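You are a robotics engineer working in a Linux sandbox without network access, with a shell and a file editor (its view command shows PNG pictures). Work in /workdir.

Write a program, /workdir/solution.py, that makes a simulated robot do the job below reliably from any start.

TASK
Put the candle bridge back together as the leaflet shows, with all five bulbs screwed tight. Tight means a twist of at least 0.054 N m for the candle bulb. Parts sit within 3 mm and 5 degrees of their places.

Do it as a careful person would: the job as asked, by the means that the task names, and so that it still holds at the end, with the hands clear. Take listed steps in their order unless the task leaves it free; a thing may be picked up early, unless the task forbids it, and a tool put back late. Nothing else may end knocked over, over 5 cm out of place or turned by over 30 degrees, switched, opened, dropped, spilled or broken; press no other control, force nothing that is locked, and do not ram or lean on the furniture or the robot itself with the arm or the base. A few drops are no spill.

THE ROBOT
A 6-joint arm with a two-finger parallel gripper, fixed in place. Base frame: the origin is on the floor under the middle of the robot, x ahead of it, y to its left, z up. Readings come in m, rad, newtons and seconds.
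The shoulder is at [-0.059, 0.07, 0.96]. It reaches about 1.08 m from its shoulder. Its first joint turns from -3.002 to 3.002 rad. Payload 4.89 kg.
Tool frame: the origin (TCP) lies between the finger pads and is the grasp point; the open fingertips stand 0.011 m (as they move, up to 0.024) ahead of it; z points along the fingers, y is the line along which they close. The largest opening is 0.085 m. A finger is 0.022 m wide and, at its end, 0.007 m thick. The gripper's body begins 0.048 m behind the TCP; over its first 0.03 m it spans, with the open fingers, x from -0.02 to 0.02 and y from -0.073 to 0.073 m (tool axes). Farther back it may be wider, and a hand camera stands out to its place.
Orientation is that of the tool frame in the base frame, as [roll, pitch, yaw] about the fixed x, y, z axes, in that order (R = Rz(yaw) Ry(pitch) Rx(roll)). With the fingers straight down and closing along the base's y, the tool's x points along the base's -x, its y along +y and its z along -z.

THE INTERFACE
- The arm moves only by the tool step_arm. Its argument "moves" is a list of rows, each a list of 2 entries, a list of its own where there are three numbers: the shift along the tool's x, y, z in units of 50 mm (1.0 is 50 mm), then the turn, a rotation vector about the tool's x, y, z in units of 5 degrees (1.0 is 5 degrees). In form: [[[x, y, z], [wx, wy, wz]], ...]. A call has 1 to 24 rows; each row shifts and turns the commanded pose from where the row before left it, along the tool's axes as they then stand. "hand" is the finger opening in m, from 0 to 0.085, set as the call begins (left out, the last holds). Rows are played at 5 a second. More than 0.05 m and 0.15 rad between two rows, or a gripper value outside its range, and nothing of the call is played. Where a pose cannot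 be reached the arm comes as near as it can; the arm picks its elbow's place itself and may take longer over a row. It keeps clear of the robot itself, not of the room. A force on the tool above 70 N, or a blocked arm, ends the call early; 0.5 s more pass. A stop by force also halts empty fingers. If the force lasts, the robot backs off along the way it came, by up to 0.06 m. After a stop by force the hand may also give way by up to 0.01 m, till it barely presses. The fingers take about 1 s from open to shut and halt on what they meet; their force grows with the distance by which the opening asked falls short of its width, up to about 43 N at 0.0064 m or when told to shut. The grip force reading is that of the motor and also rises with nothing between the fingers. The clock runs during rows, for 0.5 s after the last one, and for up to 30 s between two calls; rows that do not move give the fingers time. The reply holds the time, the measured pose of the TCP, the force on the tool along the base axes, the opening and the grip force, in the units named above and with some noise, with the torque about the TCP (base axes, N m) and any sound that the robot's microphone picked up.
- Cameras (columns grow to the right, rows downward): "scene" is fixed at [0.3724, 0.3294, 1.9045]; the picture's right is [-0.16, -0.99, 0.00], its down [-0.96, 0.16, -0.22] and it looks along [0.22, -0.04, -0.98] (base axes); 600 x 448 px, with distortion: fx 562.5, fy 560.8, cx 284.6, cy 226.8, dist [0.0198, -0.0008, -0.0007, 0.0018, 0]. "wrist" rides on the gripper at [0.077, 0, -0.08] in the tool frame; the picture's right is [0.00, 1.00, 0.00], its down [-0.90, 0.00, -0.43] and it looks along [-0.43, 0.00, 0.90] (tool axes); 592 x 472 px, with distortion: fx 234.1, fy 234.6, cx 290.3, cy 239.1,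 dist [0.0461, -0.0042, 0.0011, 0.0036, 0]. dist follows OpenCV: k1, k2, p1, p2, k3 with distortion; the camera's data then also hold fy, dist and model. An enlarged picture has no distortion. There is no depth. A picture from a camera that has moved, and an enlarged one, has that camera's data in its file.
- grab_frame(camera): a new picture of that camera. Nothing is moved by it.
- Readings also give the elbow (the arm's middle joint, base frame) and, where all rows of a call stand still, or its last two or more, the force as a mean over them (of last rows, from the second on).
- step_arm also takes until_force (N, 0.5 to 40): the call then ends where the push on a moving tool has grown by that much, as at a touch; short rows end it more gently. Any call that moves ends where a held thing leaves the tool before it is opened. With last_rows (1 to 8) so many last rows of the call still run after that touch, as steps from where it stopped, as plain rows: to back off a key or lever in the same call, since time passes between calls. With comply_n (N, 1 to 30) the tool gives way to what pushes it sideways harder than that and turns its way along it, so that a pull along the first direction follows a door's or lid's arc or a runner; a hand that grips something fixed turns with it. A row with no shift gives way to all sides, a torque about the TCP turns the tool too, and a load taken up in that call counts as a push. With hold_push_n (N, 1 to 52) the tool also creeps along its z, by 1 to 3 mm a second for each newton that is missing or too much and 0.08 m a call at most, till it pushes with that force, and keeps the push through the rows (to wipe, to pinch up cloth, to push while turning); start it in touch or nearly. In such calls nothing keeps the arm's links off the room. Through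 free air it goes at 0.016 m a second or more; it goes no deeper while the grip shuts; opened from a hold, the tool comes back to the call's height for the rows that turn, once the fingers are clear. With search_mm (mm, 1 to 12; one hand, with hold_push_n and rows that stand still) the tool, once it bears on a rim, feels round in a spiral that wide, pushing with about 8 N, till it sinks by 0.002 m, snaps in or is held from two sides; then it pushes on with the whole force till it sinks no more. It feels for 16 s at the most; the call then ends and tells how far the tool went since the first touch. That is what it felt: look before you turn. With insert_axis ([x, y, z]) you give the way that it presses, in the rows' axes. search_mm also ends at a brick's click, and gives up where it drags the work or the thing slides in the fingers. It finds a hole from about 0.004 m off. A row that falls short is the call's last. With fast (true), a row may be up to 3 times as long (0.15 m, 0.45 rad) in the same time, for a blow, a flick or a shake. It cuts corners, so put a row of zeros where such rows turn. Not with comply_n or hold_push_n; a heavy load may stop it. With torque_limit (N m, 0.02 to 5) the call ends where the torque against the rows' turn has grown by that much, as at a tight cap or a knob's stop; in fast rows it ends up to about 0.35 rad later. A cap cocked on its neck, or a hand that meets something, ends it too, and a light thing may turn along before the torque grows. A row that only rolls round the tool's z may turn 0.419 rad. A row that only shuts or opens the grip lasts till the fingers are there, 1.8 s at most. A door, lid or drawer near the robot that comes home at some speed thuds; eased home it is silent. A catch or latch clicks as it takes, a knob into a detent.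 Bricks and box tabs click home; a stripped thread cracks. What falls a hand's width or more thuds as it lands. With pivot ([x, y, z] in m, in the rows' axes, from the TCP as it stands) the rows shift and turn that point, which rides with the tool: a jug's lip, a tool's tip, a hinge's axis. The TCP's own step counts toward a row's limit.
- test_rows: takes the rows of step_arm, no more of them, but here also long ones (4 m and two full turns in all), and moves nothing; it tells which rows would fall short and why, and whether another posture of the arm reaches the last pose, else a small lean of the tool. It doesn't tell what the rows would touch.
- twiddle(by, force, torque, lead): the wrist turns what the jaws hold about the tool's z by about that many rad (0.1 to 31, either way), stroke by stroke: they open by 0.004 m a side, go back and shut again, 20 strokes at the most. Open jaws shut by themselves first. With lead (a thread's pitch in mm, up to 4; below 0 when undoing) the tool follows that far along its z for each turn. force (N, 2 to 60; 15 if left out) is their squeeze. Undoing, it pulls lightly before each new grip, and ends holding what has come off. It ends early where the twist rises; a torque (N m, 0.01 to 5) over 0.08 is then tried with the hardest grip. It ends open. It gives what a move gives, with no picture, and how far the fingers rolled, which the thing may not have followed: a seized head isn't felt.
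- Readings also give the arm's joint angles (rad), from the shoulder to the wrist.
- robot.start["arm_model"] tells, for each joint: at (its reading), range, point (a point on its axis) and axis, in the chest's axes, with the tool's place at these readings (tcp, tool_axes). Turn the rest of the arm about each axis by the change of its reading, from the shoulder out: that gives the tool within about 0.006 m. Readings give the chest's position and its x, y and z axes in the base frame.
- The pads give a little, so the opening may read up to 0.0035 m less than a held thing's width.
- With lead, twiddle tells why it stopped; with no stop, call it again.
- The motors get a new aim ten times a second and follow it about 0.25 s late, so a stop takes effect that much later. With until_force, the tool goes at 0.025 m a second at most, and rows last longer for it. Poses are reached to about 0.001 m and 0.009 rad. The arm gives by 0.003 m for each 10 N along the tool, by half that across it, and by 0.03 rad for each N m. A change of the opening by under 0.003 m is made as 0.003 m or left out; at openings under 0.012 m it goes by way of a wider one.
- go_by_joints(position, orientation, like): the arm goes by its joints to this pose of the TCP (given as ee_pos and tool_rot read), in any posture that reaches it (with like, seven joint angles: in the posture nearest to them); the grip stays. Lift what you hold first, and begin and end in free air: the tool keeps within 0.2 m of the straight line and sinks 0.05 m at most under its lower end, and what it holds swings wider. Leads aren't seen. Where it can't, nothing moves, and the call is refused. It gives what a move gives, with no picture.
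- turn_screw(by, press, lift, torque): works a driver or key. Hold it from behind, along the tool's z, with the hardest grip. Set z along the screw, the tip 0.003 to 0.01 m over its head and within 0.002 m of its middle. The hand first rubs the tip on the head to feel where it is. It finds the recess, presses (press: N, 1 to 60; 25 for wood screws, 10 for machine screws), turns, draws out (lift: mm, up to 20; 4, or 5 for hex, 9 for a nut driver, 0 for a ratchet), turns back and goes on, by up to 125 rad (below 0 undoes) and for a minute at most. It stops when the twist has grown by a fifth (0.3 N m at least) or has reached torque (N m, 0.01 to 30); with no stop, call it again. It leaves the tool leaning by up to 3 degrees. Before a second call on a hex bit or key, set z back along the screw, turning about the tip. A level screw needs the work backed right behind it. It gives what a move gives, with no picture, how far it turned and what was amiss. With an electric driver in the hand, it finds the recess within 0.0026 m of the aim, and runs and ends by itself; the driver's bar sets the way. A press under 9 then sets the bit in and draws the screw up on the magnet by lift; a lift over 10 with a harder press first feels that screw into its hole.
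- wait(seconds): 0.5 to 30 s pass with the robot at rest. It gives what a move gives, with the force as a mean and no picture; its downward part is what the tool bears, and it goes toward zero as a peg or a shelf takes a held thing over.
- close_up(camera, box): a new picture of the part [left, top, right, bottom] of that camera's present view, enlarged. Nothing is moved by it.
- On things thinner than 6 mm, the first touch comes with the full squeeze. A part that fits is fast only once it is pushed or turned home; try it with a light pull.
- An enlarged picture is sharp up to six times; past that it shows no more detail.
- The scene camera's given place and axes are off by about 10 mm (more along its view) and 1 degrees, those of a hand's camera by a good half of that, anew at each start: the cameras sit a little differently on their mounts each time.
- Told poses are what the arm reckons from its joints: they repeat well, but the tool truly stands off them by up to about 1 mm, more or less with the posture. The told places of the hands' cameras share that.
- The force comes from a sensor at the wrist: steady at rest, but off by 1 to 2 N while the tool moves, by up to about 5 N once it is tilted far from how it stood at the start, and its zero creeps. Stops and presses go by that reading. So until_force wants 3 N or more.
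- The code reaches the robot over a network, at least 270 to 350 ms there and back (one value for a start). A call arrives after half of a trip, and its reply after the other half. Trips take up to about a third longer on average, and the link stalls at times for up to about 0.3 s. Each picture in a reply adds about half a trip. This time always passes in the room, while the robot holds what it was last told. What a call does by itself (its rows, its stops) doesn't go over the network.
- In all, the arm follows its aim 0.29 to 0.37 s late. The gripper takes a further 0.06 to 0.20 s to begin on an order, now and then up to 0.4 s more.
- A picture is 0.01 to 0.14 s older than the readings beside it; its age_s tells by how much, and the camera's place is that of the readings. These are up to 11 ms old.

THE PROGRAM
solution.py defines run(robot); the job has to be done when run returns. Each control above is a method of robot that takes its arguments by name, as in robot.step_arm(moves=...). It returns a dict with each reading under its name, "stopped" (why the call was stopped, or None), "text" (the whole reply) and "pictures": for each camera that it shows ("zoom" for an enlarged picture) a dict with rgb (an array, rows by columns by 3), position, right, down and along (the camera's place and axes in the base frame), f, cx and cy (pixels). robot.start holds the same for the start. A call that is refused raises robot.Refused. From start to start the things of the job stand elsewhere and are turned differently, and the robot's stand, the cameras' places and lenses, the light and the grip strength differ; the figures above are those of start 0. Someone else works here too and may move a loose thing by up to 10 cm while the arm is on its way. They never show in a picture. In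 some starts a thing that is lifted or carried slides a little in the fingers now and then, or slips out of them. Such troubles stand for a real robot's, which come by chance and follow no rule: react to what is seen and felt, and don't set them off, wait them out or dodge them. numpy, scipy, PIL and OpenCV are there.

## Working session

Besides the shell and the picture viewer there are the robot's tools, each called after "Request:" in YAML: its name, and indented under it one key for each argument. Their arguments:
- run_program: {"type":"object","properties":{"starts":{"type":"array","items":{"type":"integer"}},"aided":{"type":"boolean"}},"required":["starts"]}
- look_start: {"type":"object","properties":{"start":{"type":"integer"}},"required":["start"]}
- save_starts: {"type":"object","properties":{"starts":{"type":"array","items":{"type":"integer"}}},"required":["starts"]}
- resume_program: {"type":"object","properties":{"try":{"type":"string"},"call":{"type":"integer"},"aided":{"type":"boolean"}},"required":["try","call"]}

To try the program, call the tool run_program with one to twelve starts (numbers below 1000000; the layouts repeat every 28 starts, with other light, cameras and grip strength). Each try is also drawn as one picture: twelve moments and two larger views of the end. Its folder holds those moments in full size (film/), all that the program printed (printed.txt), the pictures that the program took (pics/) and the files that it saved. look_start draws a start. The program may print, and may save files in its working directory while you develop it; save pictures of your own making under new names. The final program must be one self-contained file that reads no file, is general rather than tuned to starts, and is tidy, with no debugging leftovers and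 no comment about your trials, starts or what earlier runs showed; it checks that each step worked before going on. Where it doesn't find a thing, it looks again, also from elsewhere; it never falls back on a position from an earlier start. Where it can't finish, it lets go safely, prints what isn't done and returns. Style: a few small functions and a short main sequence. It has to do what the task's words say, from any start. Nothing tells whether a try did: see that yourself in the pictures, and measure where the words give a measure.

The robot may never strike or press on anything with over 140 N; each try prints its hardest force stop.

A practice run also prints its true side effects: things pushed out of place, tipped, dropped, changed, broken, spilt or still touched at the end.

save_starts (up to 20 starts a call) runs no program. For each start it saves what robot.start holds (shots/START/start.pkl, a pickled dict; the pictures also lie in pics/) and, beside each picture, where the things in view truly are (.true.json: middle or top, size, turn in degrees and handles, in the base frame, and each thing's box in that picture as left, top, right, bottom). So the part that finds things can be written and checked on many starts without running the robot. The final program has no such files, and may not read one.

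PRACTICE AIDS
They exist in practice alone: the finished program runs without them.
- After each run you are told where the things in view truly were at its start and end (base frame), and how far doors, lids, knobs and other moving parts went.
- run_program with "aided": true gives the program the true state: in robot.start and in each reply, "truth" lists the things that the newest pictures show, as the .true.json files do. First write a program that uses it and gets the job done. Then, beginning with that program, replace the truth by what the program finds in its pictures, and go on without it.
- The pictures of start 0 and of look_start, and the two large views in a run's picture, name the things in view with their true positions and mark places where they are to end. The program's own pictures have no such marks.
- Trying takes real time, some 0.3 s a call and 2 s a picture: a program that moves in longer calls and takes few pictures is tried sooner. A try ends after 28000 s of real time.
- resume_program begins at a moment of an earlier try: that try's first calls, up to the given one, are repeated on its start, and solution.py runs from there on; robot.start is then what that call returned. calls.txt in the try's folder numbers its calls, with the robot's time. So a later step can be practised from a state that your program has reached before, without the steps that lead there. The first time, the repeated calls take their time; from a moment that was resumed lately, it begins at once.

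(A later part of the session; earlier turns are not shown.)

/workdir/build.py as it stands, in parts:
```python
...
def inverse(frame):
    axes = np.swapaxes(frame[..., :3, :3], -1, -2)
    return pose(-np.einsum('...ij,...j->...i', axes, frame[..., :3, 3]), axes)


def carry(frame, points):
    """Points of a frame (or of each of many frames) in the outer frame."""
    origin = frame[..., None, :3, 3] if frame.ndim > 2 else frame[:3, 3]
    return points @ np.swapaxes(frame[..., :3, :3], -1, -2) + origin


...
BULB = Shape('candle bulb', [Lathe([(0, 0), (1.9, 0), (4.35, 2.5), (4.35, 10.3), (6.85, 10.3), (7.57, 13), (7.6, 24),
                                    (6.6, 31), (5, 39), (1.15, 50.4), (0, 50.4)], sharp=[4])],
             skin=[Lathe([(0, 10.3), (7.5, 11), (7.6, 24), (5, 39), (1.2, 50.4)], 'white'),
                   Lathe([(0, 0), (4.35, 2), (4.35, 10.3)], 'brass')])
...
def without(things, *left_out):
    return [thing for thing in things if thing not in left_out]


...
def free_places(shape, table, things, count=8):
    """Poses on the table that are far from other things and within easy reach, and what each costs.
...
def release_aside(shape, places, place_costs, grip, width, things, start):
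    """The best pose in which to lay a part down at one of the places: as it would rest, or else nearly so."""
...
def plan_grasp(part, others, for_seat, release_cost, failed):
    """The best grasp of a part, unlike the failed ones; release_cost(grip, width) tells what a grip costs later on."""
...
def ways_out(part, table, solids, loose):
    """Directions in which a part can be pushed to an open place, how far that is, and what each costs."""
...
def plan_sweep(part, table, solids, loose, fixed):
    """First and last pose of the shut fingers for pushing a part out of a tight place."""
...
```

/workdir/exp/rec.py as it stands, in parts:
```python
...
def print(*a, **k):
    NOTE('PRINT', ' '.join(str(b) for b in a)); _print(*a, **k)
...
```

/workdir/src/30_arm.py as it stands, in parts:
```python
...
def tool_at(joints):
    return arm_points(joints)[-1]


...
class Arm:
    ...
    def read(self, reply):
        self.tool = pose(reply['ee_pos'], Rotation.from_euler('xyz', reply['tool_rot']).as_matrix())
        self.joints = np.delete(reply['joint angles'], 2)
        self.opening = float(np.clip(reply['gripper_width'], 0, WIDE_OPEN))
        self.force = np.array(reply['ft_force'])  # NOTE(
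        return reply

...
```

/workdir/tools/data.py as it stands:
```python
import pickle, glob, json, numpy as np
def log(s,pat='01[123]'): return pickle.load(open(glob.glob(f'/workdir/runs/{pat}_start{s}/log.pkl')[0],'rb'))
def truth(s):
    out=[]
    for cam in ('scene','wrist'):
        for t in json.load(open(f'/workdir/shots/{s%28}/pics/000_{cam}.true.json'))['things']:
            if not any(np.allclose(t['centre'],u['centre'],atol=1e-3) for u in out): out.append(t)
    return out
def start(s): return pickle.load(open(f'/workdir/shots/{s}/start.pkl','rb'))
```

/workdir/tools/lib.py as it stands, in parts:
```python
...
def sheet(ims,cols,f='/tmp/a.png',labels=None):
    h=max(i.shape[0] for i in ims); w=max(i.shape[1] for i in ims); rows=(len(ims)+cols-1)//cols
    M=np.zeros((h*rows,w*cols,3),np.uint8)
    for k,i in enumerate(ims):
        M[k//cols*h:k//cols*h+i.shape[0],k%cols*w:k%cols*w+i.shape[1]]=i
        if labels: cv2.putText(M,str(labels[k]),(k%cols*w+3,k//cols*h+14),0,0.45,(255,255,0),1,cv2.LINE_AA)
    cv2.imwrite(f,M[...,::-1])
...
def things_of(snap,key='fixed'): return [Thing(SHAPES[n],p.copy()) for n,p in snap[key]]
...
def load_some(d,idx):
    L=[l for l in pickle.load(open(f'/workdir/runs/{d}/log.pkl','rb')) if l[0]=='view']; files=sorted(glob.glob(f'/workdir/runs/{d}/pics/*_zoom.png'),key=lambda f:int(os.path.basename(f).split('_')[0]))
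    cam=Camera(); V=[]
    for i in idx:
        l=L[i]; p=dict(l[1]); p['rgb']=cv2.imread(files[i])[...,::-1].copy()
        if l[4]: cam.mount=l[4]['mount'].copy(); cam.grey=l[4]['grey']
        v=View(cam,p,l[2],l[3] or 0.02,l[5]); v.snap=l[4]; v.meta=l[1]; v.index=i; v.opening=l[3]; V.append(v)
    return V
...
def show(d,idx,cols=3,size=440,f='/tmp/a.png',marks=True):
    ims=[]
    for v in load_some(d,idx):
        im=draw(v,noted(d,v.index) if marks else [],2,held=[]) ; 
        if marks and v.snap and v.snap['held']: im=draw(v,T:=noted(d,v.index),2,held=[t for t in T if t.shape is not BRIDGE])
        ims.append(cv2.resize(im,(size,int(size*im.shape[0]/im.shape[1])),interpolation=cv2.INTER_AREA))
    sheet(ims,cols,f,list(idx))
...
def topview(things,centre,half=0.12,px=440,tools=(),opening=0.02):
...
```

Request:
run_program:
  starts: [20,3,11,16]

```text
start 20: the program ran to its end; ended at 1887 s after 563 calls; force stops 0; side effects: none; picture: runs/024_start20/film.png
truly, at the start (base frame, m): candle bridge middle [0.23, 0.645, 0.821], turned 180.0 degrees; drip ring middle [0.661, 0.749, 0.746], turned 15.0 degrees; candle sleeve middle [0.434, 0.772, 0.782], turned -157.0 degrees; drip ring middle [0.243, 0.864, 0.746], turned 11.0 degrees; candle sleeve middle [0.654, 0.554, 0.77], turned 138.0 degrees; drip ring middle [0.435, 0.542, 0.758], turned 147.0 degrees; candle sleeve middle [0.441, 0.882, 0.77], turned -67.0 degrees; drip ring middle [0.342, 0.797, 0.746], turned -41.0 degrees; candle sleeve middle [0.38, 0.505, 0.77], turned -89.0 degrees; drip ring middle [0.251, 0.525, 0.746], turned 67.0 degrees; candle sleeve middle [0.609, 0.531, 0.77], turned -127.0 degrees; fir tree middle [-0.085, 0.878, 0.777], turned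 -57.0 degrees; toadstool middle [0.269, 0.799, 0.768], turned 135.0 degrees; fir tree middle [-0.159, 0.59, 0.755], turned 4.0 degrees; candle bulb middle [0.029, 0.594, 0.748], turned 83.0 degrees; candle bulb middle [-0.116, 0.547, 0.748], turned 5.0 degrees
truly, at the end (base frame, m): candle bridge middle [0.229, 0.645, 0.821], turned -180.0 degrees; drip ring middle [0.16, 0.615, 0.818], turned -15.0 degrees; candle sleeve middle [0.16, 0.615, 0.846], turned 140.0 degrees; drip ring middle [0.23, 0.615, 0.845], turned 158.0 degrees; candle sleeve middle [0.09, 0.615, 0.819], turned -78.0 degrees; drip ring middle [0.09, 0.615, 0.791], turned -46.0 degrees; candle sleeve middle [0.229, 0.614, 0.873], turned -131.0 degrees; fir tree middle [-0.085, 0.878, 0.777], turned -57.0 degrees; toadstool middle [0.269, 0.799, 0.768], turned 135.0 degrees; fir tree middle [-0.159, 0.59, 0.755], turned 4.0 degrees; candle bulb middle [0.023, 0.75, 0.747], turned -165.0 degrees; candle bulb middle [0.159, 0.615, 0.891], turned 135.0 degrees; candle bulb middle [0.089, 0.615, 0.864], turned 155.0 degrees; bulb board middle [-0.06, 0.695, 0.751], turned -180.0 degrees; cup board middle [0.506, 0.677, 0.752], turned 179.0 degrees; square coil can middle [-0.212, 0.735, 0.785], turned -90.0 degrees
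candle bulb at +0 mm: the candle bulb cannot be got at
candle bulb at +0 mm: the candle bulb cannot be got at
candle bulb at +0 mm: no viewpoint can be reached
candle bulb at +0 mm: the candle bulb is not where it was
candle bulb at +0 mm: the candle bulb cannot be got at
candle bulb at +0 mm: the candle bulb cannot be got at
candle bulb at +0 mm: the candle bulb cannot be got at
candle bulb at +0 mm: the candle bulb cannot be got at
giving up on the candle bulb at +0 mm
not done: candle bulb at +0 mm, fir tree at -105 mm, fir tree at +105 mm, toadstool at +0 mm
real 2223 cpu 159 calls 563

start 3: the program ran to its end; ended at 1705 s after 472 calls; force stops 0; side effects: none; picture: runs/024_start3/film.png
truly, at the start (base frame, m): candle bridge middle [0.67, 0.206, 0.821], turned -88.0 degrees; drip ring middle [0.547, 0.17, 0.746], turned 114.0 degrees; candle sleeve middle [0.564, 0.292, 0.77], turned -124.0 degrees; drip ring middle [0.46, 0.591, 0.746], turned -142.0 degrees; candle sleeve middle [0.727, 0.626, 0.77], turned 47.0 degrees; drip ring middle [0.809, 0.364, 0.746], turned 129.0 degrees; candle sleeve middle [0.461, 0.531, 0.77], turned -120.0 degrees; drip ring middle [0.5, 0.307, 0.746], turned -6.0 degrees; candle sleeve middle [0.688, 0.641, 0.77], turned 36.0 degrees; drip ring middle [0.808, 0.165, 0.746], turned 81.0 degrees; candle sleeve middle [0.497, 0.48, 0.77], turned -28.0 degrees; fir tree middle [0.696, -0.169, 0.764], turned 63.0 degrees; toadstool middle [0.511, 0.073, 0.768], turned 63.0 degrees; fir tree middle [0.854, 0.084, 0.777], turned 46.0 degrees; candle bulb middle [0.651, -0.163, 0.748], turned -49.0 degrees; candle bulb middle [0.82, -0.146, 0.748], turned 72.0 degrees
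truly, at the end (base frame, m): candle bridge middle [0.67, 0.207, 0.821], turned -88.0 degrees; drip ring middle [0.695, 0.348, 0.791], turned 160.0 degrees; candle sleeve middle [0.695, 0.348, 0.819], turned -127.0 degrees; drip ring middle [0.7, 0.208, 0.845], turned -126.0 degrees; candle sleeve middle [0.7, 0.208, 0.873], turned 47.0 degrees; drip ring middle [0.705, 0.068, 0.791], turned 148.0 degrees; candle sleeve middle [0.706, 0.068, 0.819], turned -117.0 degrees; drip ring middle [0.703, 0.138, 0.818], turned -74.0 degrees; candle sleeve middle [0.703, 0.138, 0.846], turned 34.0 degrees; drip ring middle [0.697, 0.278, 0.818], turned 86.0 degrees; candle sleeve middle [0.698, 0.278, 0.846], turned -12.0 degrees; fir tree middle [0.642, 0.101, 0.785], turned 128.0 degrees; toadstool middle [0.638, 0.206, 0.776], turned 134.0 degrees; fir tree middle [0.634, 0.311, 0.785], turned 36.0 degrees; candle bulb middle [0.703, 0.138, 0.891], turned 149.0 degrees; candle bulb middle [0.7, 0.208, 0.918], turned 43.0 degrees
drip ring at +0 mm: stopped in row 7: the held thing left the tool; the commanded pose is now the measured one
drip ring at +0 mm: the drip ring has slipped out of the fingers
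candle bulb at +70 mm: the fingers did not get hold of the candle bulb
candle bulb at +70 mm: the candle bulb is not where it was
candle bulb at +0 mm: no candle bulb is in view
the candle bridge is together and its bulbs are tight
real 2333 cpu 66 calls 472

start 11: the program ran to its end; ended at 1569 s after 445 calls; force stops 0; side effects: none; picture: runs/024_start11/film.png
truly, at the start (base frame, m): candle bridge middle [0.491, 0.244, 0.821], turned -115.0 degrees; drip ring middle [0.672, 0.192, 0.746], turned -174.0 degrees; candle sleeve middle [0.713, 0.582, 0.77], turned 43.0 degrees; drip ring middle [0.497, 0.721, 0.746], turned 90.0 degrees; candle sleeve middle [0.402, 0.539, 0.77], turned 9.0 degrees; drip ring middle [0.424, 0.632, 0.746], turned -58.0 degrees; candle sleeve middle [0.599, 0.548, 0.782], turned 135.0 degrees; drip ring middle [0.724, 0.649, 0.746], turned -105.0 degrees; candle sleeve middle [0.608, 0.653, 0.77], turned -122.0 degrees; drip ring middle [0.54, 0.654, 0.746], turned 173.0 degrees; candle sleeve middle [0.439, 0.515, 0.782], turned 6.0 degrees; fir tree middle [0.651, -0.167, 0.764], turned 1.0 degrees; toadstool middle [0.485, -0.152, 0.768], turned -91.0 degrees; fir tree middle [0.389, -0.125, 0.777], turned -173.0 degrees; candle bulb middle [0.556, 0.024, 0.748], turned -178.0 degrees; candle bulb middle [0.668, 0.107, 0.748], turned 112.0 degrees
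truly, at the end (base frame, m): candle bridge middle [0.491, 0.241, 0.821], turned -116.0 degrees; drip ring middle [0.579, 0.354, 0.791], turned -176.0 degrees; candle sleeve middle [0.578, 0.354, 0.819], turned 37.0 degrees; drip ring middle [0.487, 0.165, 0.818], turned 165.0 degrees; candle sleeve middle [0.518, 0.228, 0.873], turned 7.0 degrees; drip ring middle [0.518, 0.228, 0.845], turned -53.0 degrees; candle sleeve middle [0.457, 0.102, 0.819], turned 131.0 degrees; drip ring middle [0.548, 0.291, 0.818], turned -103.0 degrees; candle sleeve middle [0.548, 0.291, 0.846], turned -145.0 degrees; drip ring middle [0.457, 0.102, 0.791], turned 174.0 degrees; candle sleeve middle [0.488, 0.165, 0.846], turned 5.0 degrees; fir tree middle [0.651, -0.167, 0.764], turned 1.0 degrees; toadstool middle [0.485, -0.152, 0.768], turned -91.0 degrees; fir tree middle [0.389, -0.125, 0.777], turned -173.0 degrees; candle bulb middle [0.578, 0.354, 0.864], turned 149.0 degrees; candle bulb middle [0.548, 0.291, 0.891], turned 142.0 degrees
drip ring at +70 mm: stopped in row 5: the held thing left the tool; the commanded pose is now the measured one
drip ring at +70 mm: the drip ring has slipped out of the fingers
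candle bulb at +70 mm: the candle bulb cannot be got at
candle bulb at +70 mm: the candle bulb is not where it was
candle bulb at +70 mm: the candle bulb is not where it was
candle bulb at +70 mm: the candle bulb is not where it was
candle bulb at +70 mm: the candle bulb is not where it was
candle bulb at +70 mm: the candle bulb is not where it was
candle bulb at +70 mm: the candle bulb is not where it was
candle bulb at +70 mm: the candle bulb is not where it was
candle bulb at +70 mm: the candle bulb is not where it was
candle bulb at +70 mm: the candle bulb is not where it was
candle bulb at +70 mm: the candle bulb is not where it was
candle bulb at +70 mm: the candle bulb is not where it was
candle bulb at +70 mm: the candle bulb is not where it was
candle bulb at +70 mm: the candle bulb is not where it was
candle bulb at +70 mm: the candle bulb is not where it was
candle bulb at +70 mm: the candle bulb is not where it was
candle bulb at +70 mm: the candle bulb is not where it was
candle bulb at +70 mm: the candle bulb is not where it was
candle bulb at +70 mm: the candle bulb is not where it was
candle bulb at +70 mm: the candle bulb is not where it was
candle bulb at +70 mm: the candle bulb is not where it was
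candle bulb at +70 mm: the candle bulb is not where it was
candle bulb at +70 mm: the candle bulb is not where it was
candle bulb at +70 mm: the candle bulb is not where it was
giving up on the candle bulb at +70 mm
not done: candle bulb at +70 mm, candle bulb at +0 mm, fir tree at -105 mm, fir tree at +105 mm, toadstool at +0 mm
real 1886 cpu 225 calls 445

start 16: the program ran to its end; ended at 2125 s after 653 calls; force stops 1, the hardest at 70 N; side effects: none; picture: runs/024_start16/film.png
truly, at the start (base frame, m): candle bridge middle [0.659, 0.125, 0.821], turned -92.0 degrees; drip ring middle [0.478, 0.126, 0.746], turned -18.0 degrees; candle sleeve middle [0.5, 0.259, 0.77], turned 110.0 degrees; drip ring middle [0.662, 0.493, 0.758], turned 152.0 degrees; candle sleeve middle [0.684, 0.323, 0.763], turned 165.0 degrees; drip ring middle [0.744, 0.374, 0.753], turned 126.0 degrees; candle sleeve middle [0.765, 0.26, 0.77], turned 55.0 degrees; drip ring middle [0.502, 0.318, 0.746], turned -68.0 degrees; candle sleeve middle [0.781, 0.319, 0.77], turned -72.0 degrees; drip ring middle [0.869, 0.483, 0.746], turned 79.0 degrees; candle sleeve middle [0.616, 0.368, 0.782], turned -166.0 degrees; fir tree middle [0.568, -0.25, 0.777], turned -171.0 degrees; toadstool middle [0.55, 0.142, 0.768], turned -76.0 degrees; fir tree middle [0.439, 0.026, 0.777], turned -63.0 degrees; candle bulb middle [0.779, -0.067, 0.748], turned 104.0 degrees; candle bulb middle [0.531, 0.066, 0.748], turned -2.0 degrees
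truly, at the end (base frame, m): candle bridge middle [0.658, 0.125, 0.821], turned -92.0 degrees; drip ring middle [0.692, 0.264, 0.791], turned 7.0 degrees; candle sleeve middle [0.685, -0.016, 0.819], turned 107.0 degrees; drip ring middle [0.687, 0.054, 0.818], turned 149.0 degrees; candle sleeve middle [0.688, 0.124, 0.873], turned -130.0 degrees; drip ring middle [0.688, 0.124, 0.845], turned 42.0 degrees; candle sleeve middle [0.692, 0.264, 0.819], turned 60.0 degrees; drip ring middle [0.69, 0.195, 0.818], turned -72.0 degrees; candle sleeve middle [0.686, 0.054, 0.846], turned -72.0 degrees; drip ring middle [0.685, -0.015, 0.791], turned 73.0 degrees; candle sleeve middle [0.69, 0.195, 0.846], turned -165.0 degrees; toadstool middle [0.55, 0.142, 0.768], turned -76.0 degrees; fir tree middle [0.439, 0.026, 0.777], turned -63.0 degrees; candle bulb middle [0.684, -0.016, 0.864], turned 156.0 degrees; candle bulb middle [0.692, 0.264, 0.864], turned -179.0 degrees; candle bulb middle [0.686, 0.054, 0.891], turned 16.0 degrees
drip ring at +70 mm: the drip ring is not where it was
drip ring at +0 mm: no drip ring is in view
candle bulb at +140 mm: the fingers did not get hold of the candle bulb
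candle bulb at +70 mm: the candle bulb cannot be got at
candle bulb at +0 mm: the candle bulb cannot be got at
candle bulb at +0 mm: the candle bulb cannot be got at
candle bulb at +0 mm: the candle bulb is not where it was
candle bulb at +0 mm: the candle bulb cannot be got at
candle bulb at +0 mm: the candle bulb cannot be got at
candle bulb at +0 mm: the candle bulb cannot be got at
candle bulb at +0 mm: the candle bulb cannot be got at
giving up on the candle bulb at +0 mm
not done: candle bulb at +0 mm, fir tree at -105 mm, fir tree at +105 mm, toadstool at +0 mm
real 2483 cpu 195 calls 653
```

```bash
cd /workdir && awk '/candle bulb at/{f=1} f' runs/024_start20/notes.txt | grep -vE ' (slid|bridge) ' | cut -c1-260 | head -30; echo; grep -nE "bulb" runs/024_start20/notes.txt | grep -vE ' (slid|bridge|held|sits) ' | head -30 | cut -c1-230
```

```text
v136 c403 PRINT candle bulb at +0 mm: the candle bulb cannot be got at
v144 c419 survey False [<tree [-85 878 777] t1> <tree [-159  589  753] t98> <toadstool [269 799 767] t0> <bulb [ 23 750 747] t90>]
v146 c423 inspect <bulb [ 23 750 747] t90> [<bulb [ 23 750 747] t91>] []
v146 c423 PRINT candle bulb at +0 mm: the candle bulb cannot be got at
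v160 c451 survey True [<tree [-159  590  754] t98> <tree [-85 878 776] t1> <toadstool [269 799 768] t0> <bulb [ 23 750 747] t90> <bulb [-273  227  747] t90>]
v161 c457 PRINT candle bulb at +0 mm: no viewpoint can be reached
v163 c463 inspect <bulb [-273  227  747] t90> [] []
v163 c463 PRINT candle bulb at +0 mm: the candle bulb is not where it was
v165 c467 inspect <bulb [ 23 750 747] t90> [<bulb [ 23 751 746] t90>] []
v165 c467 PRINT candle bulb at +0 mm: the candle bulb cannot be got at
v179 c495 survey True [<tree [-159  590  754] t98> <tree [-85 878 776] t1> <toadstool [269 799 768] t0> <bulb [ 22 750 747] t90>]
v181 c499 inspect <bulb [ 22 750 747] t90> [<bulb [ 23 751 747] t90>] []
v181 c499 PRINT candle bulb at +0 mm: the candle bulb cannot be got at
v195 c527 survey True [<tree [-159  590  754] t98> <tree [-85 878 776] t1> <toadstool [269 799 767] t0> <bulb [ 23 751 747] t90>]
v197 c531 inspect <bulb [ 23 751 747] t90> [<bulb [ 23 751 747] t90>] []
v197 c531 PRINT candle bulb at +0 mm: the candle bulb cannot be got at
v211 c559 survey True [<tree [-159  590  754] t98> <tree [-85 878 777] t1> <toadstool [269 799 768] t0> <bulb [ 23 750 747] t90>]
v213 c563 inspect <bulb [ 23 750 747] t90> [<bulb [ 23 751 747] t90>] []
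v213 c563 PRINT candle bulb at +0 mm: the candle bulb cannot be got at
v213 c563 PRINT giving up on the candle bulb at +0 mm
v213 c563 PRINT not done: candle bulb at +0 mm, fir tree at -105 mm, fir tree at +105 mm, toadstool at +0 mm

116:v78 c213 inspect <bulb [203 775 747] t89> [<toadstool [269 799 767] t0> <bulb [203 775 747] t89>] []
118:v79 c215 pre <bulb [203 775 747] t89> 0.96 (0.20 -0.24 0.00)
134:v86 c239 inspect <bulb [123 734 747] t88> [<bulb [123 734 747] t90>] []
136:v87 c241 pre <bulb [124 733 747] t90> 0.97 (0.50 -0.18 0.00)
153:v94 c265 inspect <bulb [-117  547  748] t91> [<tree [-159  590  754] t98> <bulb [-116  546  748] t90>] []
155:v95 c268 pre <bulb [-116  546  748] t90> 0.95 (0.08 -0.18 0.00)
157:v95 c275 aside <bulb [636 387 747] t90> None (-0.04 -0.14 0.65) (-0.40 0.40 2.30)
158:v97 c281 inspect <bulb [636 387 747] t90> [<bulb [640 387 747] t90>] []
160:v98 c285 pre <bulb [640 387 747] t90> 0.94 (-0.10 0.14 0.00)
177:v105 c309 inspect <bulb [ 28 594 747] t90> [<bulb [ 37 628 747] t90> <bulb [ 28 594 747] t90>] []
179:v113 c330 survey False [<tree [-85 878 777] t0> <tree [-160  590  753] t99> <toadstool [269 799 768] t0> <bulb [ 45 688 748] t90> <bulb [ 23 699 747] t89>]
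180:v115 c334 inspect <bulb [ 23 699 747] t89> [<bulb [ 24 699 747] t91> <bulb [ 45 688 747] t90>] []
182:v123 c355 survey False [<tree [-85 878 777] t0> <tree [-160  589  753] t99> <toadstool [269 799 768] t1> <bulb [ 46 693 747] t89> <bulb [ 22 750 747] t90>]
183:v125 c359 inspect <bulb [ 46 693 747] t89> [<bulb [ 46 692 747] t89> <bulb [ 23 750 747] t90>] []
185:v126 c361 pre <bulb [ 47 692 747] t89> 0.97 (0.23 0.14 0.00)
187:v126 c368 aside <bulb [636 367 747] t90> None (-0.15 -0.09 0.31) (0.00 0.20 1.40)
188:v128 c374 inspect <bulb [636 367 747] t90> [<bulb [636 366 747] t90>] []
190:v129 c378 pre <bulb [636 365 747] t90> 0.99 (0.03 -0.34 0.00)
207:v136 c403 inspect <bulb [ 23 750 747] t90> [<bulb [ 23 750 747] t90>] []
208:v136 c403 PRINT candle bulb at +0 mm: the candle bulb cannot be got at
209:v144 c419 survey False [<tree [-85 878 777] t1> <tree [-159  589  753] t98> <toadstool [269 799 767] t0> <bulb [ 23 750 747] t90>]
210:v146 c423 inspect <bulb [ 23 750 747] t90> [<bulb [ 23 750 747] t91>] []
211:v146 c423 PRINT candle bulb at +0 mm: the candle bulb cannot be got at
212:v160 c451 survey True [<tree [-159  590  754] t98> <tree [-85 878 776] t1> <toadstool [269 799 768] t0> <bulb [ 23 750 747] t90> <bulb [-273  227  747] t90>]
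213:v161 c457 PRINT candle bulb at +0 mm: no viewpoint can be reached
214:v163 c463 inspect <bulb [-273  227  747] t90> [] []
215:v163 c463 PRINT candle bulb at +0 mm: the candle bulb is not where it was
216:v165 c467 inspect <bulb [ 23 750 747] t90> [<bulb [ 23 751 746] t90>] []
217:v165 c467 PRINT candle bulb at +0 mm: the candle bulb cannot be got at
218:v179 c495 survey True [<tree [-159  590  754] t98> <tree [-85 878 776] t1> <toadstool [269 799 768] t0> <bulb [ 22 750 747] t90>]
```

View /workdir/runs/024_start20/film.png

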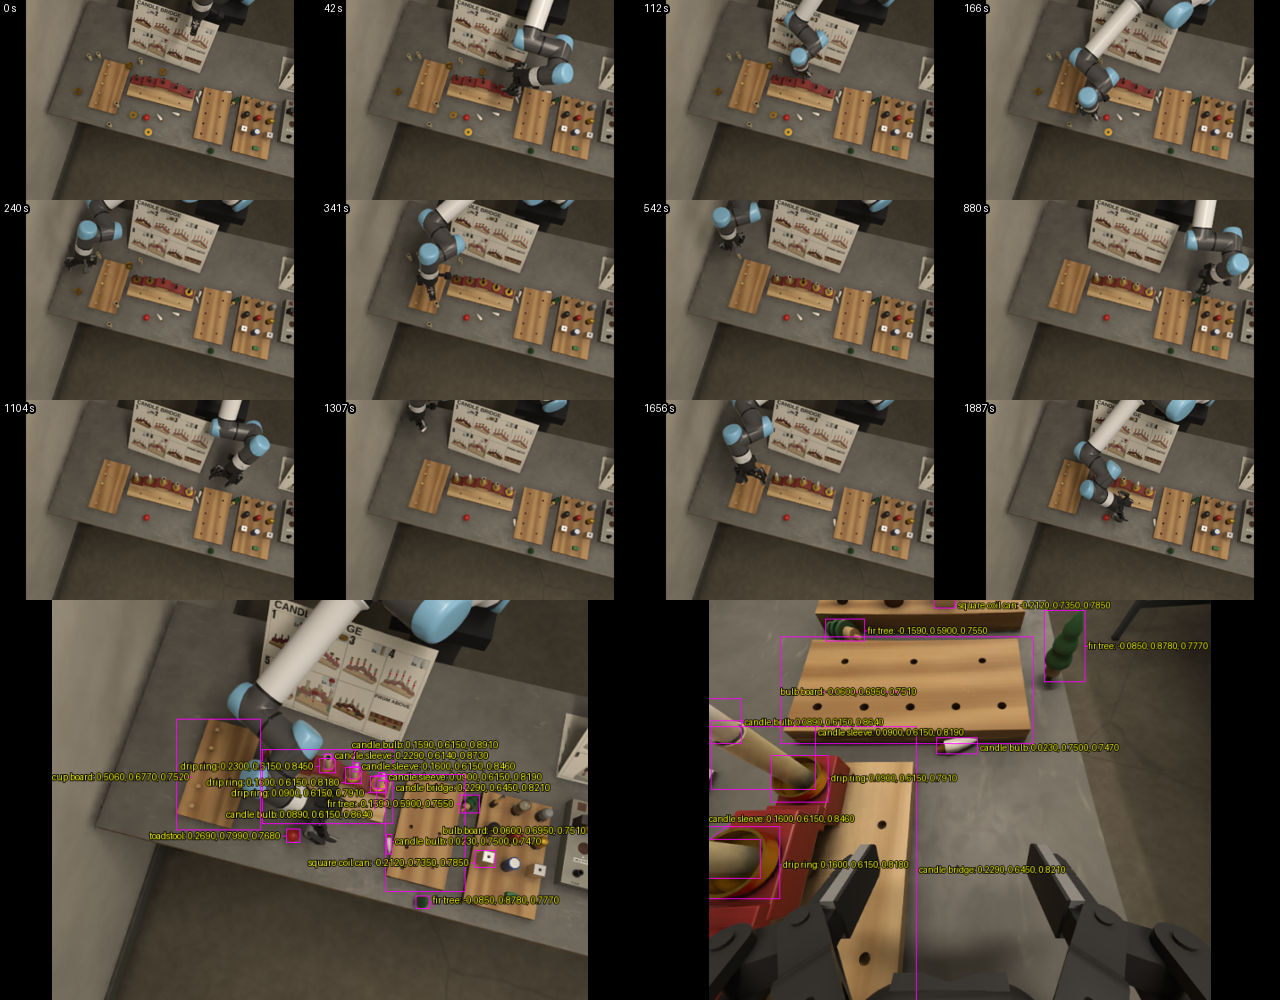

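```bash
cd /workdir && cat > /tmp/t12.py <<'E'
exec(open('/workdir/tools/lib.py').read())
def case(d,i):
    v=load_some(d,[i,i+1]); s=v[1].snap if v[1].snap else v[0].snap
    T=things_of(s); P=things_of(s,'loose'); return s,T,P
if __name__=='__main__':
  s,T,P=case('024_start20',136)
  p=[q for q in P if q.shape is BULB][0]
  print(p.pose, T[2].pose, carry(inverse(T[2].pose),carry(p.pose,np.array([[0,0,0],[0,0,0.05]])))*1e3,[np.round(f[:3,3],3) for f in s['failed']])
  others=T+without(P,p); tool=tool_at(s['joints'])
  places=free_places(BULB,T[5],T+P)
  g=plan_grasp(p,others,False,lambda grip,w:release_aside(BULB,*places,grip,w,others,tool)[1],[]); print(g)
  print(plan_grasp(p,others,False,lambda grip,w:0,[]))
  print(ways_out(p,T[5],T[:5],without(P,p)))
  print(plan_sweep(p,T[5],T[:5],without(P,p),T))
  show('024_start20',[135,136],2,700)
E
python3 /tmp/t12.py; grep -E " sweep " runs/024_start*/notes.txt | cut -c1-200
```

```text
[[-0.968 -0.    -0.251  0.029]
 [-0.251  0.     0.968  0.726]
 [ 0.     1.    -0.     0.747]
 [ 0.     0.     0.     1.   ]] [[-1.    -0.002  0.    -0.061]
 [ 0.002 -1.     0.     0.695]
 [ 0.     0.     1.     0.739]
 [ 0.     0.     0.     1.   ]] [[-89.789 -31.067   7.565]
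 [-77.125 -79.437   7.546]] [array([0.027, 0.548, 0.769]), array([0.028, 0.661, 0.767]), array([0.029, 0.726, 0.747])]
None
None
(array([[-1.   ,  0.002,  0.   ],
       [-0.002, -1.   ,  0.   ],
       [ 1.   , -0.002,  0.   ],
       [ 0.002,  1.   ,  0.   ],
       [ 1.   ,  0.   ,  0.   ],
       [ 0.94 ,  0.342,  0.   ],
       [ 0.766,  0.643,  0.   ],
       [ 0.5  ,  0.866,  0.   ],
       [ 0.174,  0.985,  0.   ],
       [-0.174,  0.985,  0.   ],
       [-0.5  ,  0.866,  0.   ],
       [-0.766,  0.643,  0.   ],
       [-0.94 ,  0.342,  0.   ],
       [-1.   ,  0.   ,  0.   ],
       [-0.94 , -0.342,  0.   ],
       [-0.766, -0.643,  0.   ],
       [-0.5  , -0.866,  0.   ],
       [-0.174, -0.985,  0.   ],
       [ 0.174, -0.985,  0.   ],
       [ 0.5  , -0.866,  0.   ],
       [ 0.766, -0.643,  0.   ],
       [ 0.94 , -0.342,  0.   ]]), array([0.  , 0.3 , 0.03, 0.03, 0.03, 0.03, 0.04, 0.03, 0.03, 0.  , 0.  , 0.  , 0.  , 0.  , 0.  , 0.  , 0.  , 0.03, 0.06, 0.03, 0.03, 0.03]), array([  inf, 3.   , 1.053, 6.323, 1.045, 0.879, 2.138, 3.887, 5.554,   inf,   inf,   inf,   inf,   inf,   inf,   inf,   inf, 7.235, 3.123, 3.418, 3.694,
       2.51 ]))
None
runs/024_start16/notes.txt:v108 c310 sweep None (-92.52 2.76 -0.25) (-92.95 2.91 0.00) (-1.30 0.00 0.50)
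runs/024_start16/notes.txt:v118 c336 sweep None (-89.07 32.38 0.25) (-89.27 32.49 0.00) (-1.00 0.20 0.00)
runs/024_start16/notes.txt:v146 c408 sweep stopped in row 12: the force on the tool passed its limit at 70 N (the readings are from after the stop) (77.82 -0.11 0.42) (243.00 0.00 0.00) (-1.30 0.00 0.
runs/024_start16/notes.txt:v156 c434 sweep None (165.01 -4.48 -0.30) (164.95 -4.17 0.00) (-2.30 0.20 0.90)
runs/024_start20/notes.txt:v105 c312 sweep None (-0.05 119.97 0.73) (0.25 121.00 0.00) (-1.80 -1.50 3.10)
runs/024_start20/notes.txt:v115 c337 sweep None (0.16 53.09 0.19) (-0.15 53.00 0.00) (-0.50 -0.10 0.00)
```

View /tmp/a.png

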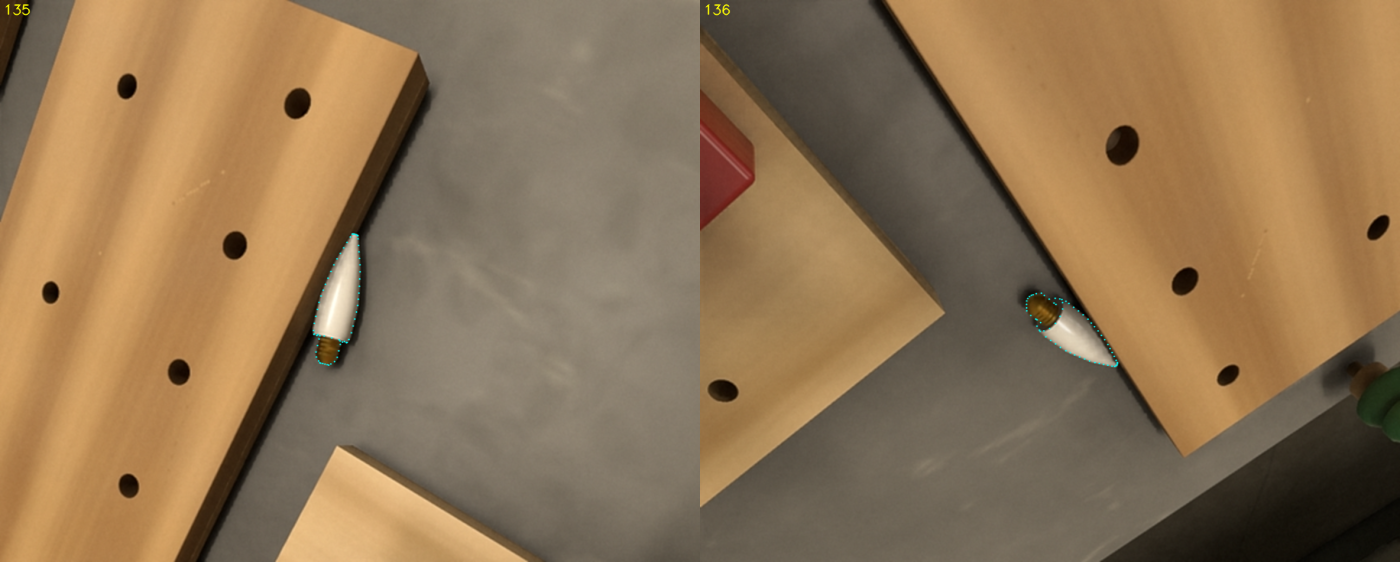

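```bash
cd /workdir && grep -E "bulb| sweep | grip " runs/024_start16/notes.txt | grep -vE ' (slid|bridge|held|sits) ' | sed -n '11,62p' | sed -E 's/<(tree|toadstool)[^>]*> ?//g' | cut -c1-200
```

```text
v81 c217 grip None 0.39 18.00 18.44 (-1.50 0.20 0.30)
v86 c230 inspect <bulb [531  66 748] t89> [<bulb [531  66 748] t90>] []
v87 c232 pre <bulb [531  66 748] t90> 0.97 (0.58 -0.14 0.00)
v87 c234 grip None 0.66 15.10 15.20 (0.30 -0.80 1.10)
v94 c256 inspect <bulb [779 -67 747] t89> [<bulb [779 -67 748] t90>] []
v95 c258 pre <bulb [778 -66 748] t90> 0.99 (-0.23 0.14 0.00)
v95 c260 grip None 0.74 0.00 15.20 (-1.80 0.50 -0.20)
v95 c262 PRINT candle bulb at +140 mm: the fingers did not get hold of the candle bulb
v97 c266 inspect <bulb [779 -67 748] t90> [<bulb [730 -19 748] t90>] []
v98 c268 pre <bulb [729 -19 748] t90> 0.90 (-0.34 0.21 0.00)
v98 c270 grip None 0.42 14.80 15.20 (-0.60 0.30 1.00)
v98 c274 aside <bulb [511 257 747] t90> None (0.28 0.24 0.82) (-1.50 0.40 2.80)
v100 c280 inspect <bulb [511 257 747] t90> [<bulb [511 257 747] t90>] []
v101 c282 pre <bulb [511 257 747] t90> 0.97 (0.05 -0.05 0.00)
v101 c284 grip None 0.58 14.80 15.20 (-4.00 0.80 -1.00)
v108 c306 inspect <bulb [656 -71 748] t89> [<bulb [657 -72 747] t90> <bulb [624 -73 747] t90>] []
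v108 c310 sweep None (-92.52 2.76 -0.25) (-92.95 2.91 0.00) (-1.30 0.00 0.50)
v116 c328 survey False [<bulb [588 -60 750] t77> <bulb [572 -76 747] t99> <bulb [ 750 -177  747] t90>]
v118 c332 inspect <bulb [588 -60 750] t77> [<bulb [571 -76 747] t100> <bulb [587 -59 747] t91>] []
v118 c336 sweep None (-89.07 32.38 0.25) (-89.27 32.49 0.00) (-1.00 0.20 0.00)
v126 c354 survey False [<bulb [549 -21 748] t89> <bulb [ 750 -176  747] t90> <bulb [566 -76 748] t90> <bulb [1001 -474  747] t90>]
v128 c358 inspect <bulb [549 -21 748] t89> [<bulb [566 -76 747] t90> <bulb [549 -21 747] t90>] []
v129 c360 pre <bulb [549 -21 747] t90> 0.95 (-0.30 -0.20 0.00)
v129 c362 grip None 0.43 14.80 15.20 (-3.90 0.30 -0.30)
v136 c385 inspect <bulb [ 750 -176  747] t90> [<bulb [ 750 -176  747] t89>] []
v136 c385 PRINT candle bulb at +70 mm: the candle bulb cannot be got at
v144 c401 survey False [<bulb [566 -76 748] t89> <bulb [ 750 -176  747] t90> <bulb [1000 -473  749] t115>]
v146 c405 inspect <bulb [566 -76 748] t89> [<bulb [566 -76 748] t88>] []
v146 c408 sweep stopped in row 12: the force on the tool passed its limit at 70 N (the readings are from after the stop) (77.82 -0.11 0.42) (243.00 0.00 0.00) (-1.30 0.00 0.00)
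v154 c426 survey False [<bulb [630 -72 747] t90> <bulb [ 750 -177  746] t88>]
v156 c430 inspect <bulb [630 -72 747] t90> [<bulb [630 -71 747] t89>] []
v156 c434 sweep None (165.01 -4.48 -0.30) (164.95 -4.17 0.00) (-2.30 0.20 0.90)
v164 c452 survey False [<bulb [720 -56 747] t90> <bulb [ 750 -177  746] t90>]
v166 c456 inspect <bulb [720 -56 747] t90> [<bulb [720 -56 747] t90>] []
v167 c458 pre <bulb [721 -55 747] t90> 0.89 (0.42 0.23 0.00)
v167 c460 grip None 0.42 14.80 15.20 (-0.60 -0.50 1.30)
v167 c464 aside <bulb [491 257 747] t90> stopped in row 9: FORCE (0.01 -0.03 2.45) (-1.10 -0.10 1.10)
v169 c470 inspect <bulb [491 257 747] t90> [<bulb [491 257 748] t89>] []
v170 c472 pre <bulb [491 257 748] t89> 0.98 (-0.16 0.00 0.00)
v170 c474 grip None 0.69 14.80 15.20 (-4.10 0.80 -0.20)
v177 c497 inspect <bulb [ 750 -177  746] t90> [<bulb [ 750 -176  748] t89>] []
v177 c497 PRINT candle bulb at +0 mm: the candle bulb cannot be got at
v185 c513 survey False [<bulb [ 750 -176  747] t90> <bulb [ 996 -469  754] t109>]
v187 c517 inspect <bulb [ 750 -176  747] t90> [<bulb [ 750 -177  748] t89>] []
v187 c517 PRINT candle bulb at +0 mm: the candle bulb cannot be got at
v201 c545 survey True [<bulb [1003  355  747] t90> <bulb [ 750 -176  748] t90>]
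v203 c549 inspect <bulb [1003  355  747] t90> [] []
v203 c549 PRINT candle bulb at +0 mm: the candle bulb is not where it was
v205 c554 inspect <bulb [ 750 -176  748] t90> [<bulb [ 750 -177  748] t89>] []
v205 c554 PRINT candle bulb at +0 mm: the candle bulb cannot be got at
v219 c583 survey True [<bulb [ 750 -177  747] t90>]
v221 c587 inspect <bulb [ 750 -177  747] t90> [<bulb [ 750 -177  747] t89>] []
```

```bash
cd /workdir && grep -E "bulb| sweep | grip " runs/024_start11/notes.txt | grep -vE ' (slid|bridge|held|sits) ' | sed -n '12,42p' | sed -E 's/<(tree|toadstool)[^>]*> ?//g' | cut -c1-200
```

```text
v82 c228 grip None 0.81 18.30 18.44 (0.80 0.90 0.80)
v87 c241 inspect <bulb [668 109 747] t90> [<bulb [668 108 748] t91>] []
v88 c243 pre <bulb [667 108 748] t91> 0.97 (-0.96 0.22 0.00)
v88 c245 grip None 1.14 15.20 15.20 (-0.20 0.10 2.30)
v95 c269 inspect <bulb [740  50 748] t90> [<bulb [738  48 747] t90>] []
v96 c272 pre <bulb [738  50 747] t90> 0.99 (-0.53 1.88 0.00)
v96 c274 grip None 0.80 15.20 15.20 (-0.30 0.90 2.50)
v103 c295 inspect <bulb [ 581 -154  750] t83> [<bulb [ 579 -154  748] t90>] []
v104 c297 pre <bulb [ 579 -154  748] t90> 0.97 (-0.51 -0.57 0.00)
v104 c299 grip None 0.89 50.50 50.00 (0.00 1.50 0.70)
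v104 c303 aside <bulb [661 196 747] t90> stopped in row 10: FORCE (-0.10 -0.35 2.24) (0.00 1.00 0.80)
v106 c309 inspect <bulb [661 196 747] t90> [<bulb [658 198 748] t91>] []
v107 c311 pre <bulb [658 199 748] t91> 0.97 (0.43 1.82 0.00)
v107 c313 grip None 0.96 15.20 15.20 (-1.00 0.20 0.90)
v114 c336 inspect <bulb [604  25 748] t90> [<bulb [603  25 748] t90> <bulb [556  23 748] t90>] []
v114 c336 PRINT candle bulb at +70 mm: the candle bulb cannot be got at
v122 c352 survey False [<bulb [603  25 747] t90> <bulb [555  23 745] t91> <bulb [ 966 -375  747] t90> <bulb [ 917 -375  747] t91>]
v124 c357 inspect <bulb [ 917 -375  747] t91> [] []
v124 c357 PRINT candle bulb at +70 mm: the candle bulb is not where it was
v126 c361 inspect <bulb [ 917 -375  747] t91> [] []
v126 c361 PRINT candle bulb at +70 mm: the candle bulb is not where it was
v128 c365 inspect <bulb [ 917 -375  747] t91> [] []
v128 c365 PRINT candle bulb at +70 mm: the candle bulb is not where it was
v130 c369 inspect <bulb [ 917 -375  747] t91> [] []
v130 c369 PRINT candle bulb at +70 mm: the candle bulb is not where it was
v132 c373 inspect <bulb [ 917 -375  747] t91> [] []
v132 c373 PRINT candle bulb at +70 mm: the candle bulb is not where it was
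v134 c377 inspect <bulb [ 917 -375  747] t91> [] []
v134 c377 PRINT candle bulb at +70 mm: the candle bulb is not where it was
v136 c381 inspect <bulb [ 917 -375  747] t91> [] []
v136 c381 PRINT candle bulb at +70 mm: the candle bulb is not where it was
```

```bash
cd /workdir && cat > /tmp/t13.py <<'E'
__name__='x'
exec(open('/tmp/t12.py').read())
ims=[];lab=[]
for d,i,c in (('024_start11',114,(0.58,0.024)),('024_start16',136,(0.75,-0.176)),('024_start16',108,(0.64,-0.07)),('024_start16',146,(0.57,-0.07))):
    s,T,P=case(d,i); ims.append(topview(T+P,c,0.12,440)); lab.append(d[4:]+' %d'%i)
    for v in load_some(d,[i-1,i]): ims.append(cv2.resize(v.rgb,(552,440),interpolation=cv2.INTER_AREA)); lab.append('')
sheet(ims,3,labels=lab)
E
python3 /tmp/t13.py
```

```text
(no output)
```

View /tmp/a.png

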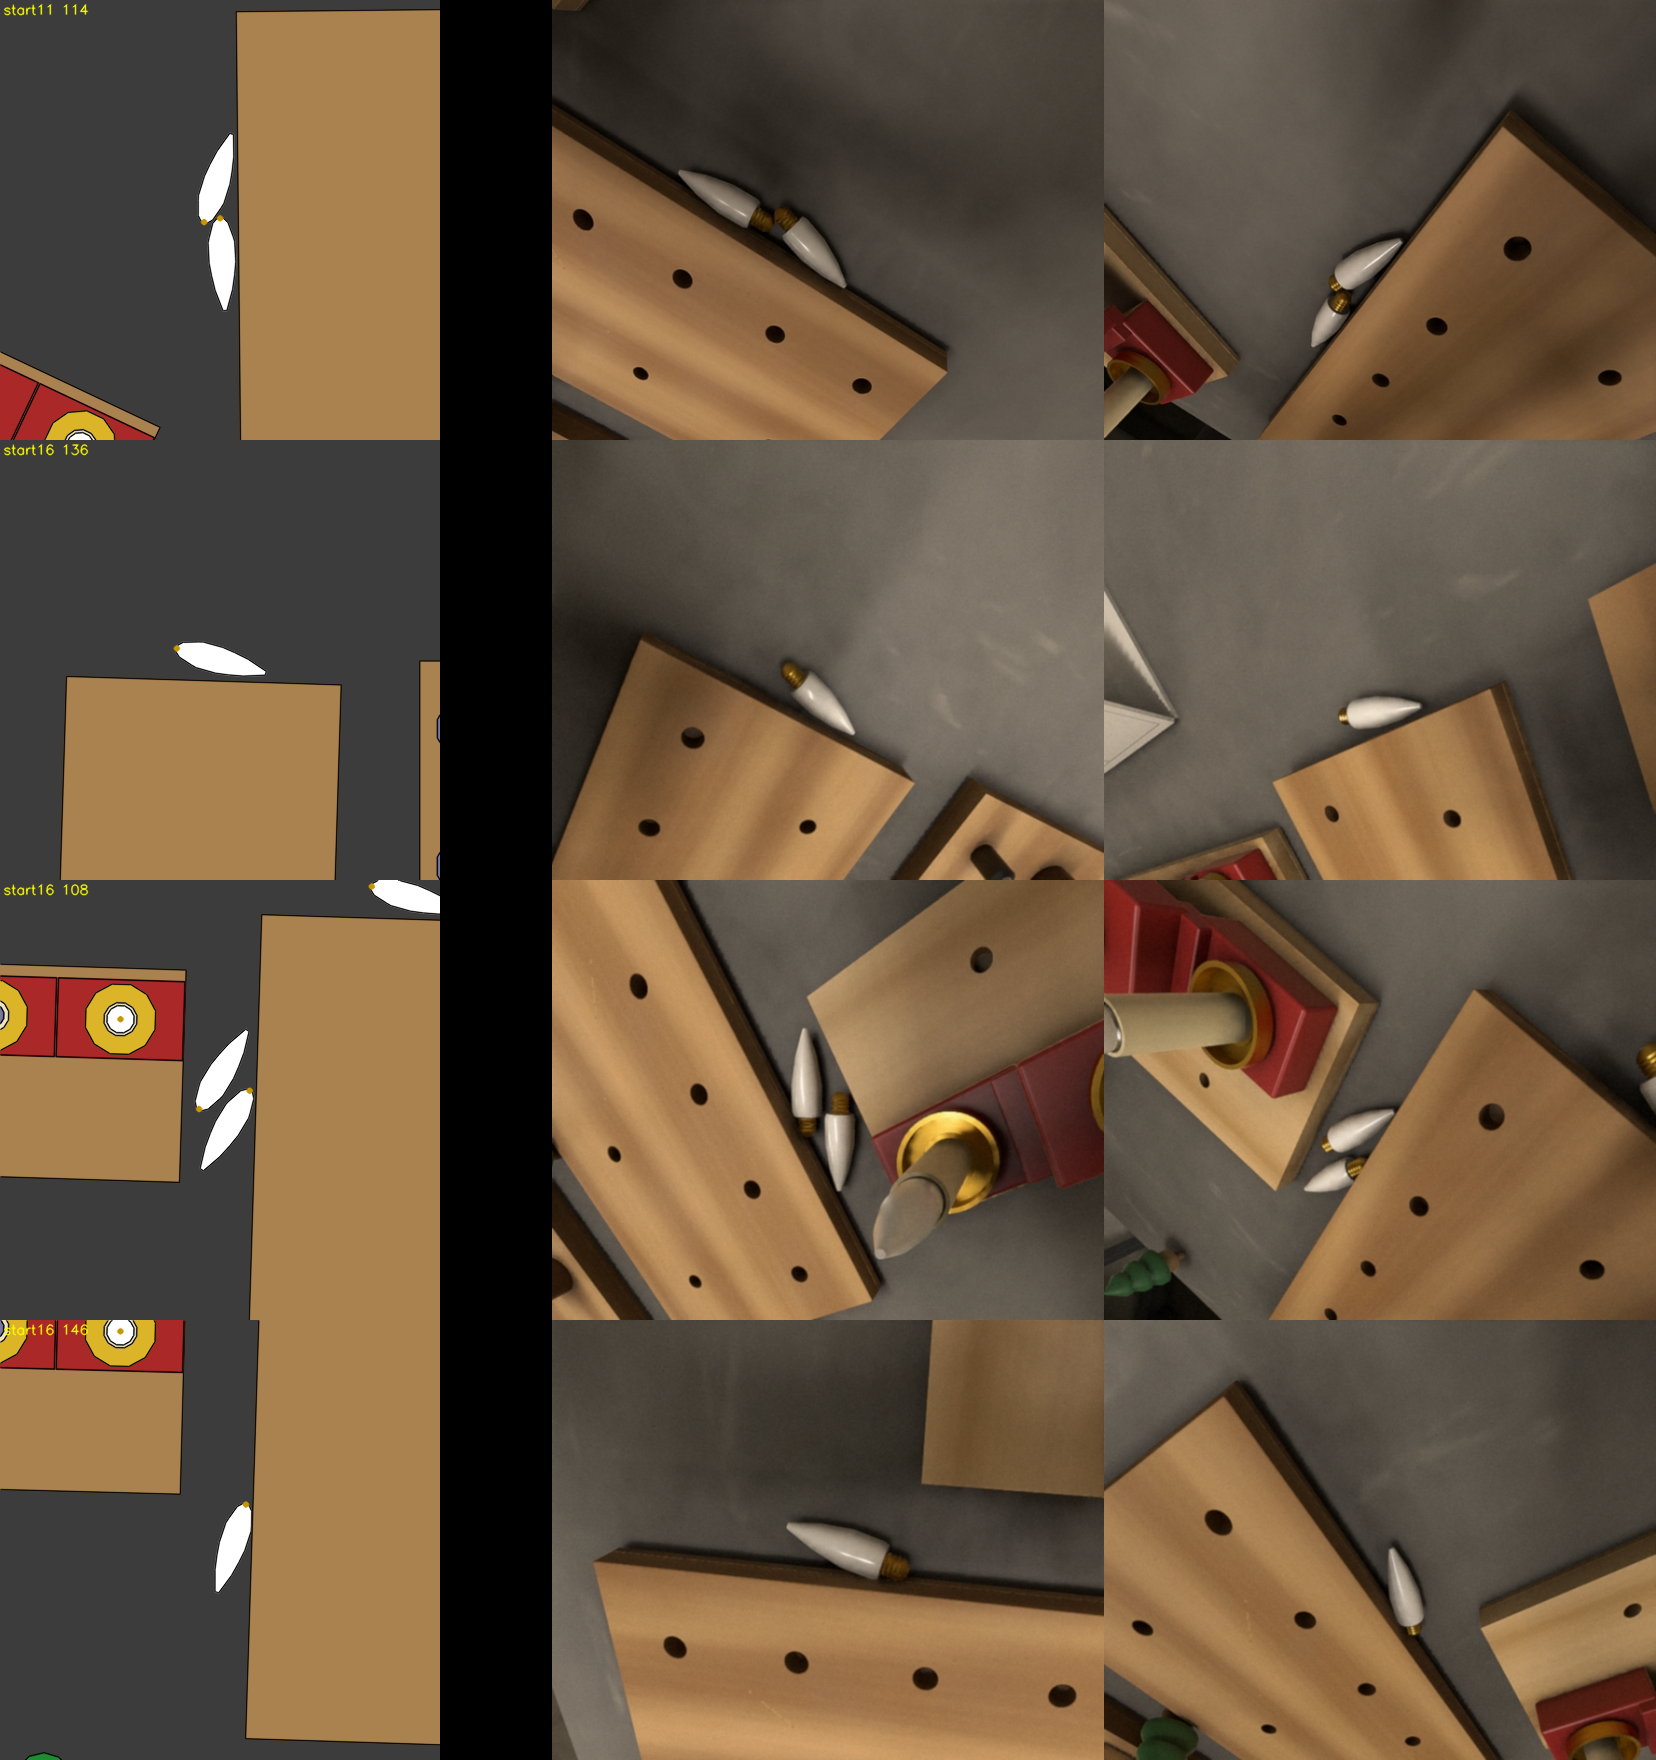

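```bash
cd /workdir && ls exp tools shots | head -90 | tr '\n' ' '; head -5 runs/024_start20/calls.txt; sed -n '400,406p' runs/024_start20/calls.txt | cut -c1-150; ls runs/024_start20 runs/024_start20/pics | head -20
```

```text
exp: base.py e1.py e10.py e11.py e2.py e3.py e4.py e5.py e6.py e7.py e8.py e9.py kin.py rec.py  shots: 0 1 10 11 12 13 14 15 16 17 18 19 2 20 21 22 23 24 25 26 27 3 4 5 6 7 8 9  tools: build.sh data.py dims.py geo.py last.sh lib.py mont.py sum.sh 1 2.2 s step_arm
2 5.9 s step_arm
3 6.2 s close_up
4 9.5 s step_arm
5 9.9 s close_up
400 1462.2 s step_arm
401 1462.6 s close_up
402 1468.3 s step_arm
403 1468.8 s close_up
404 1476.8 s step_arm
405 1477.2 s close_up
406 1480.0 s step_arm
runs/024_start20:
calls.txt
film
film.png
log.pkl
notes.txt
pics
printed.txt
solution.py

runs/024_start20/pics:
000_scene.json
000_scene.png
000_wrist.json
000_wrist.png
004_zoom.json
004_zoom.png
006_zoom.json
006_zoom.png
009_zoom.json
```

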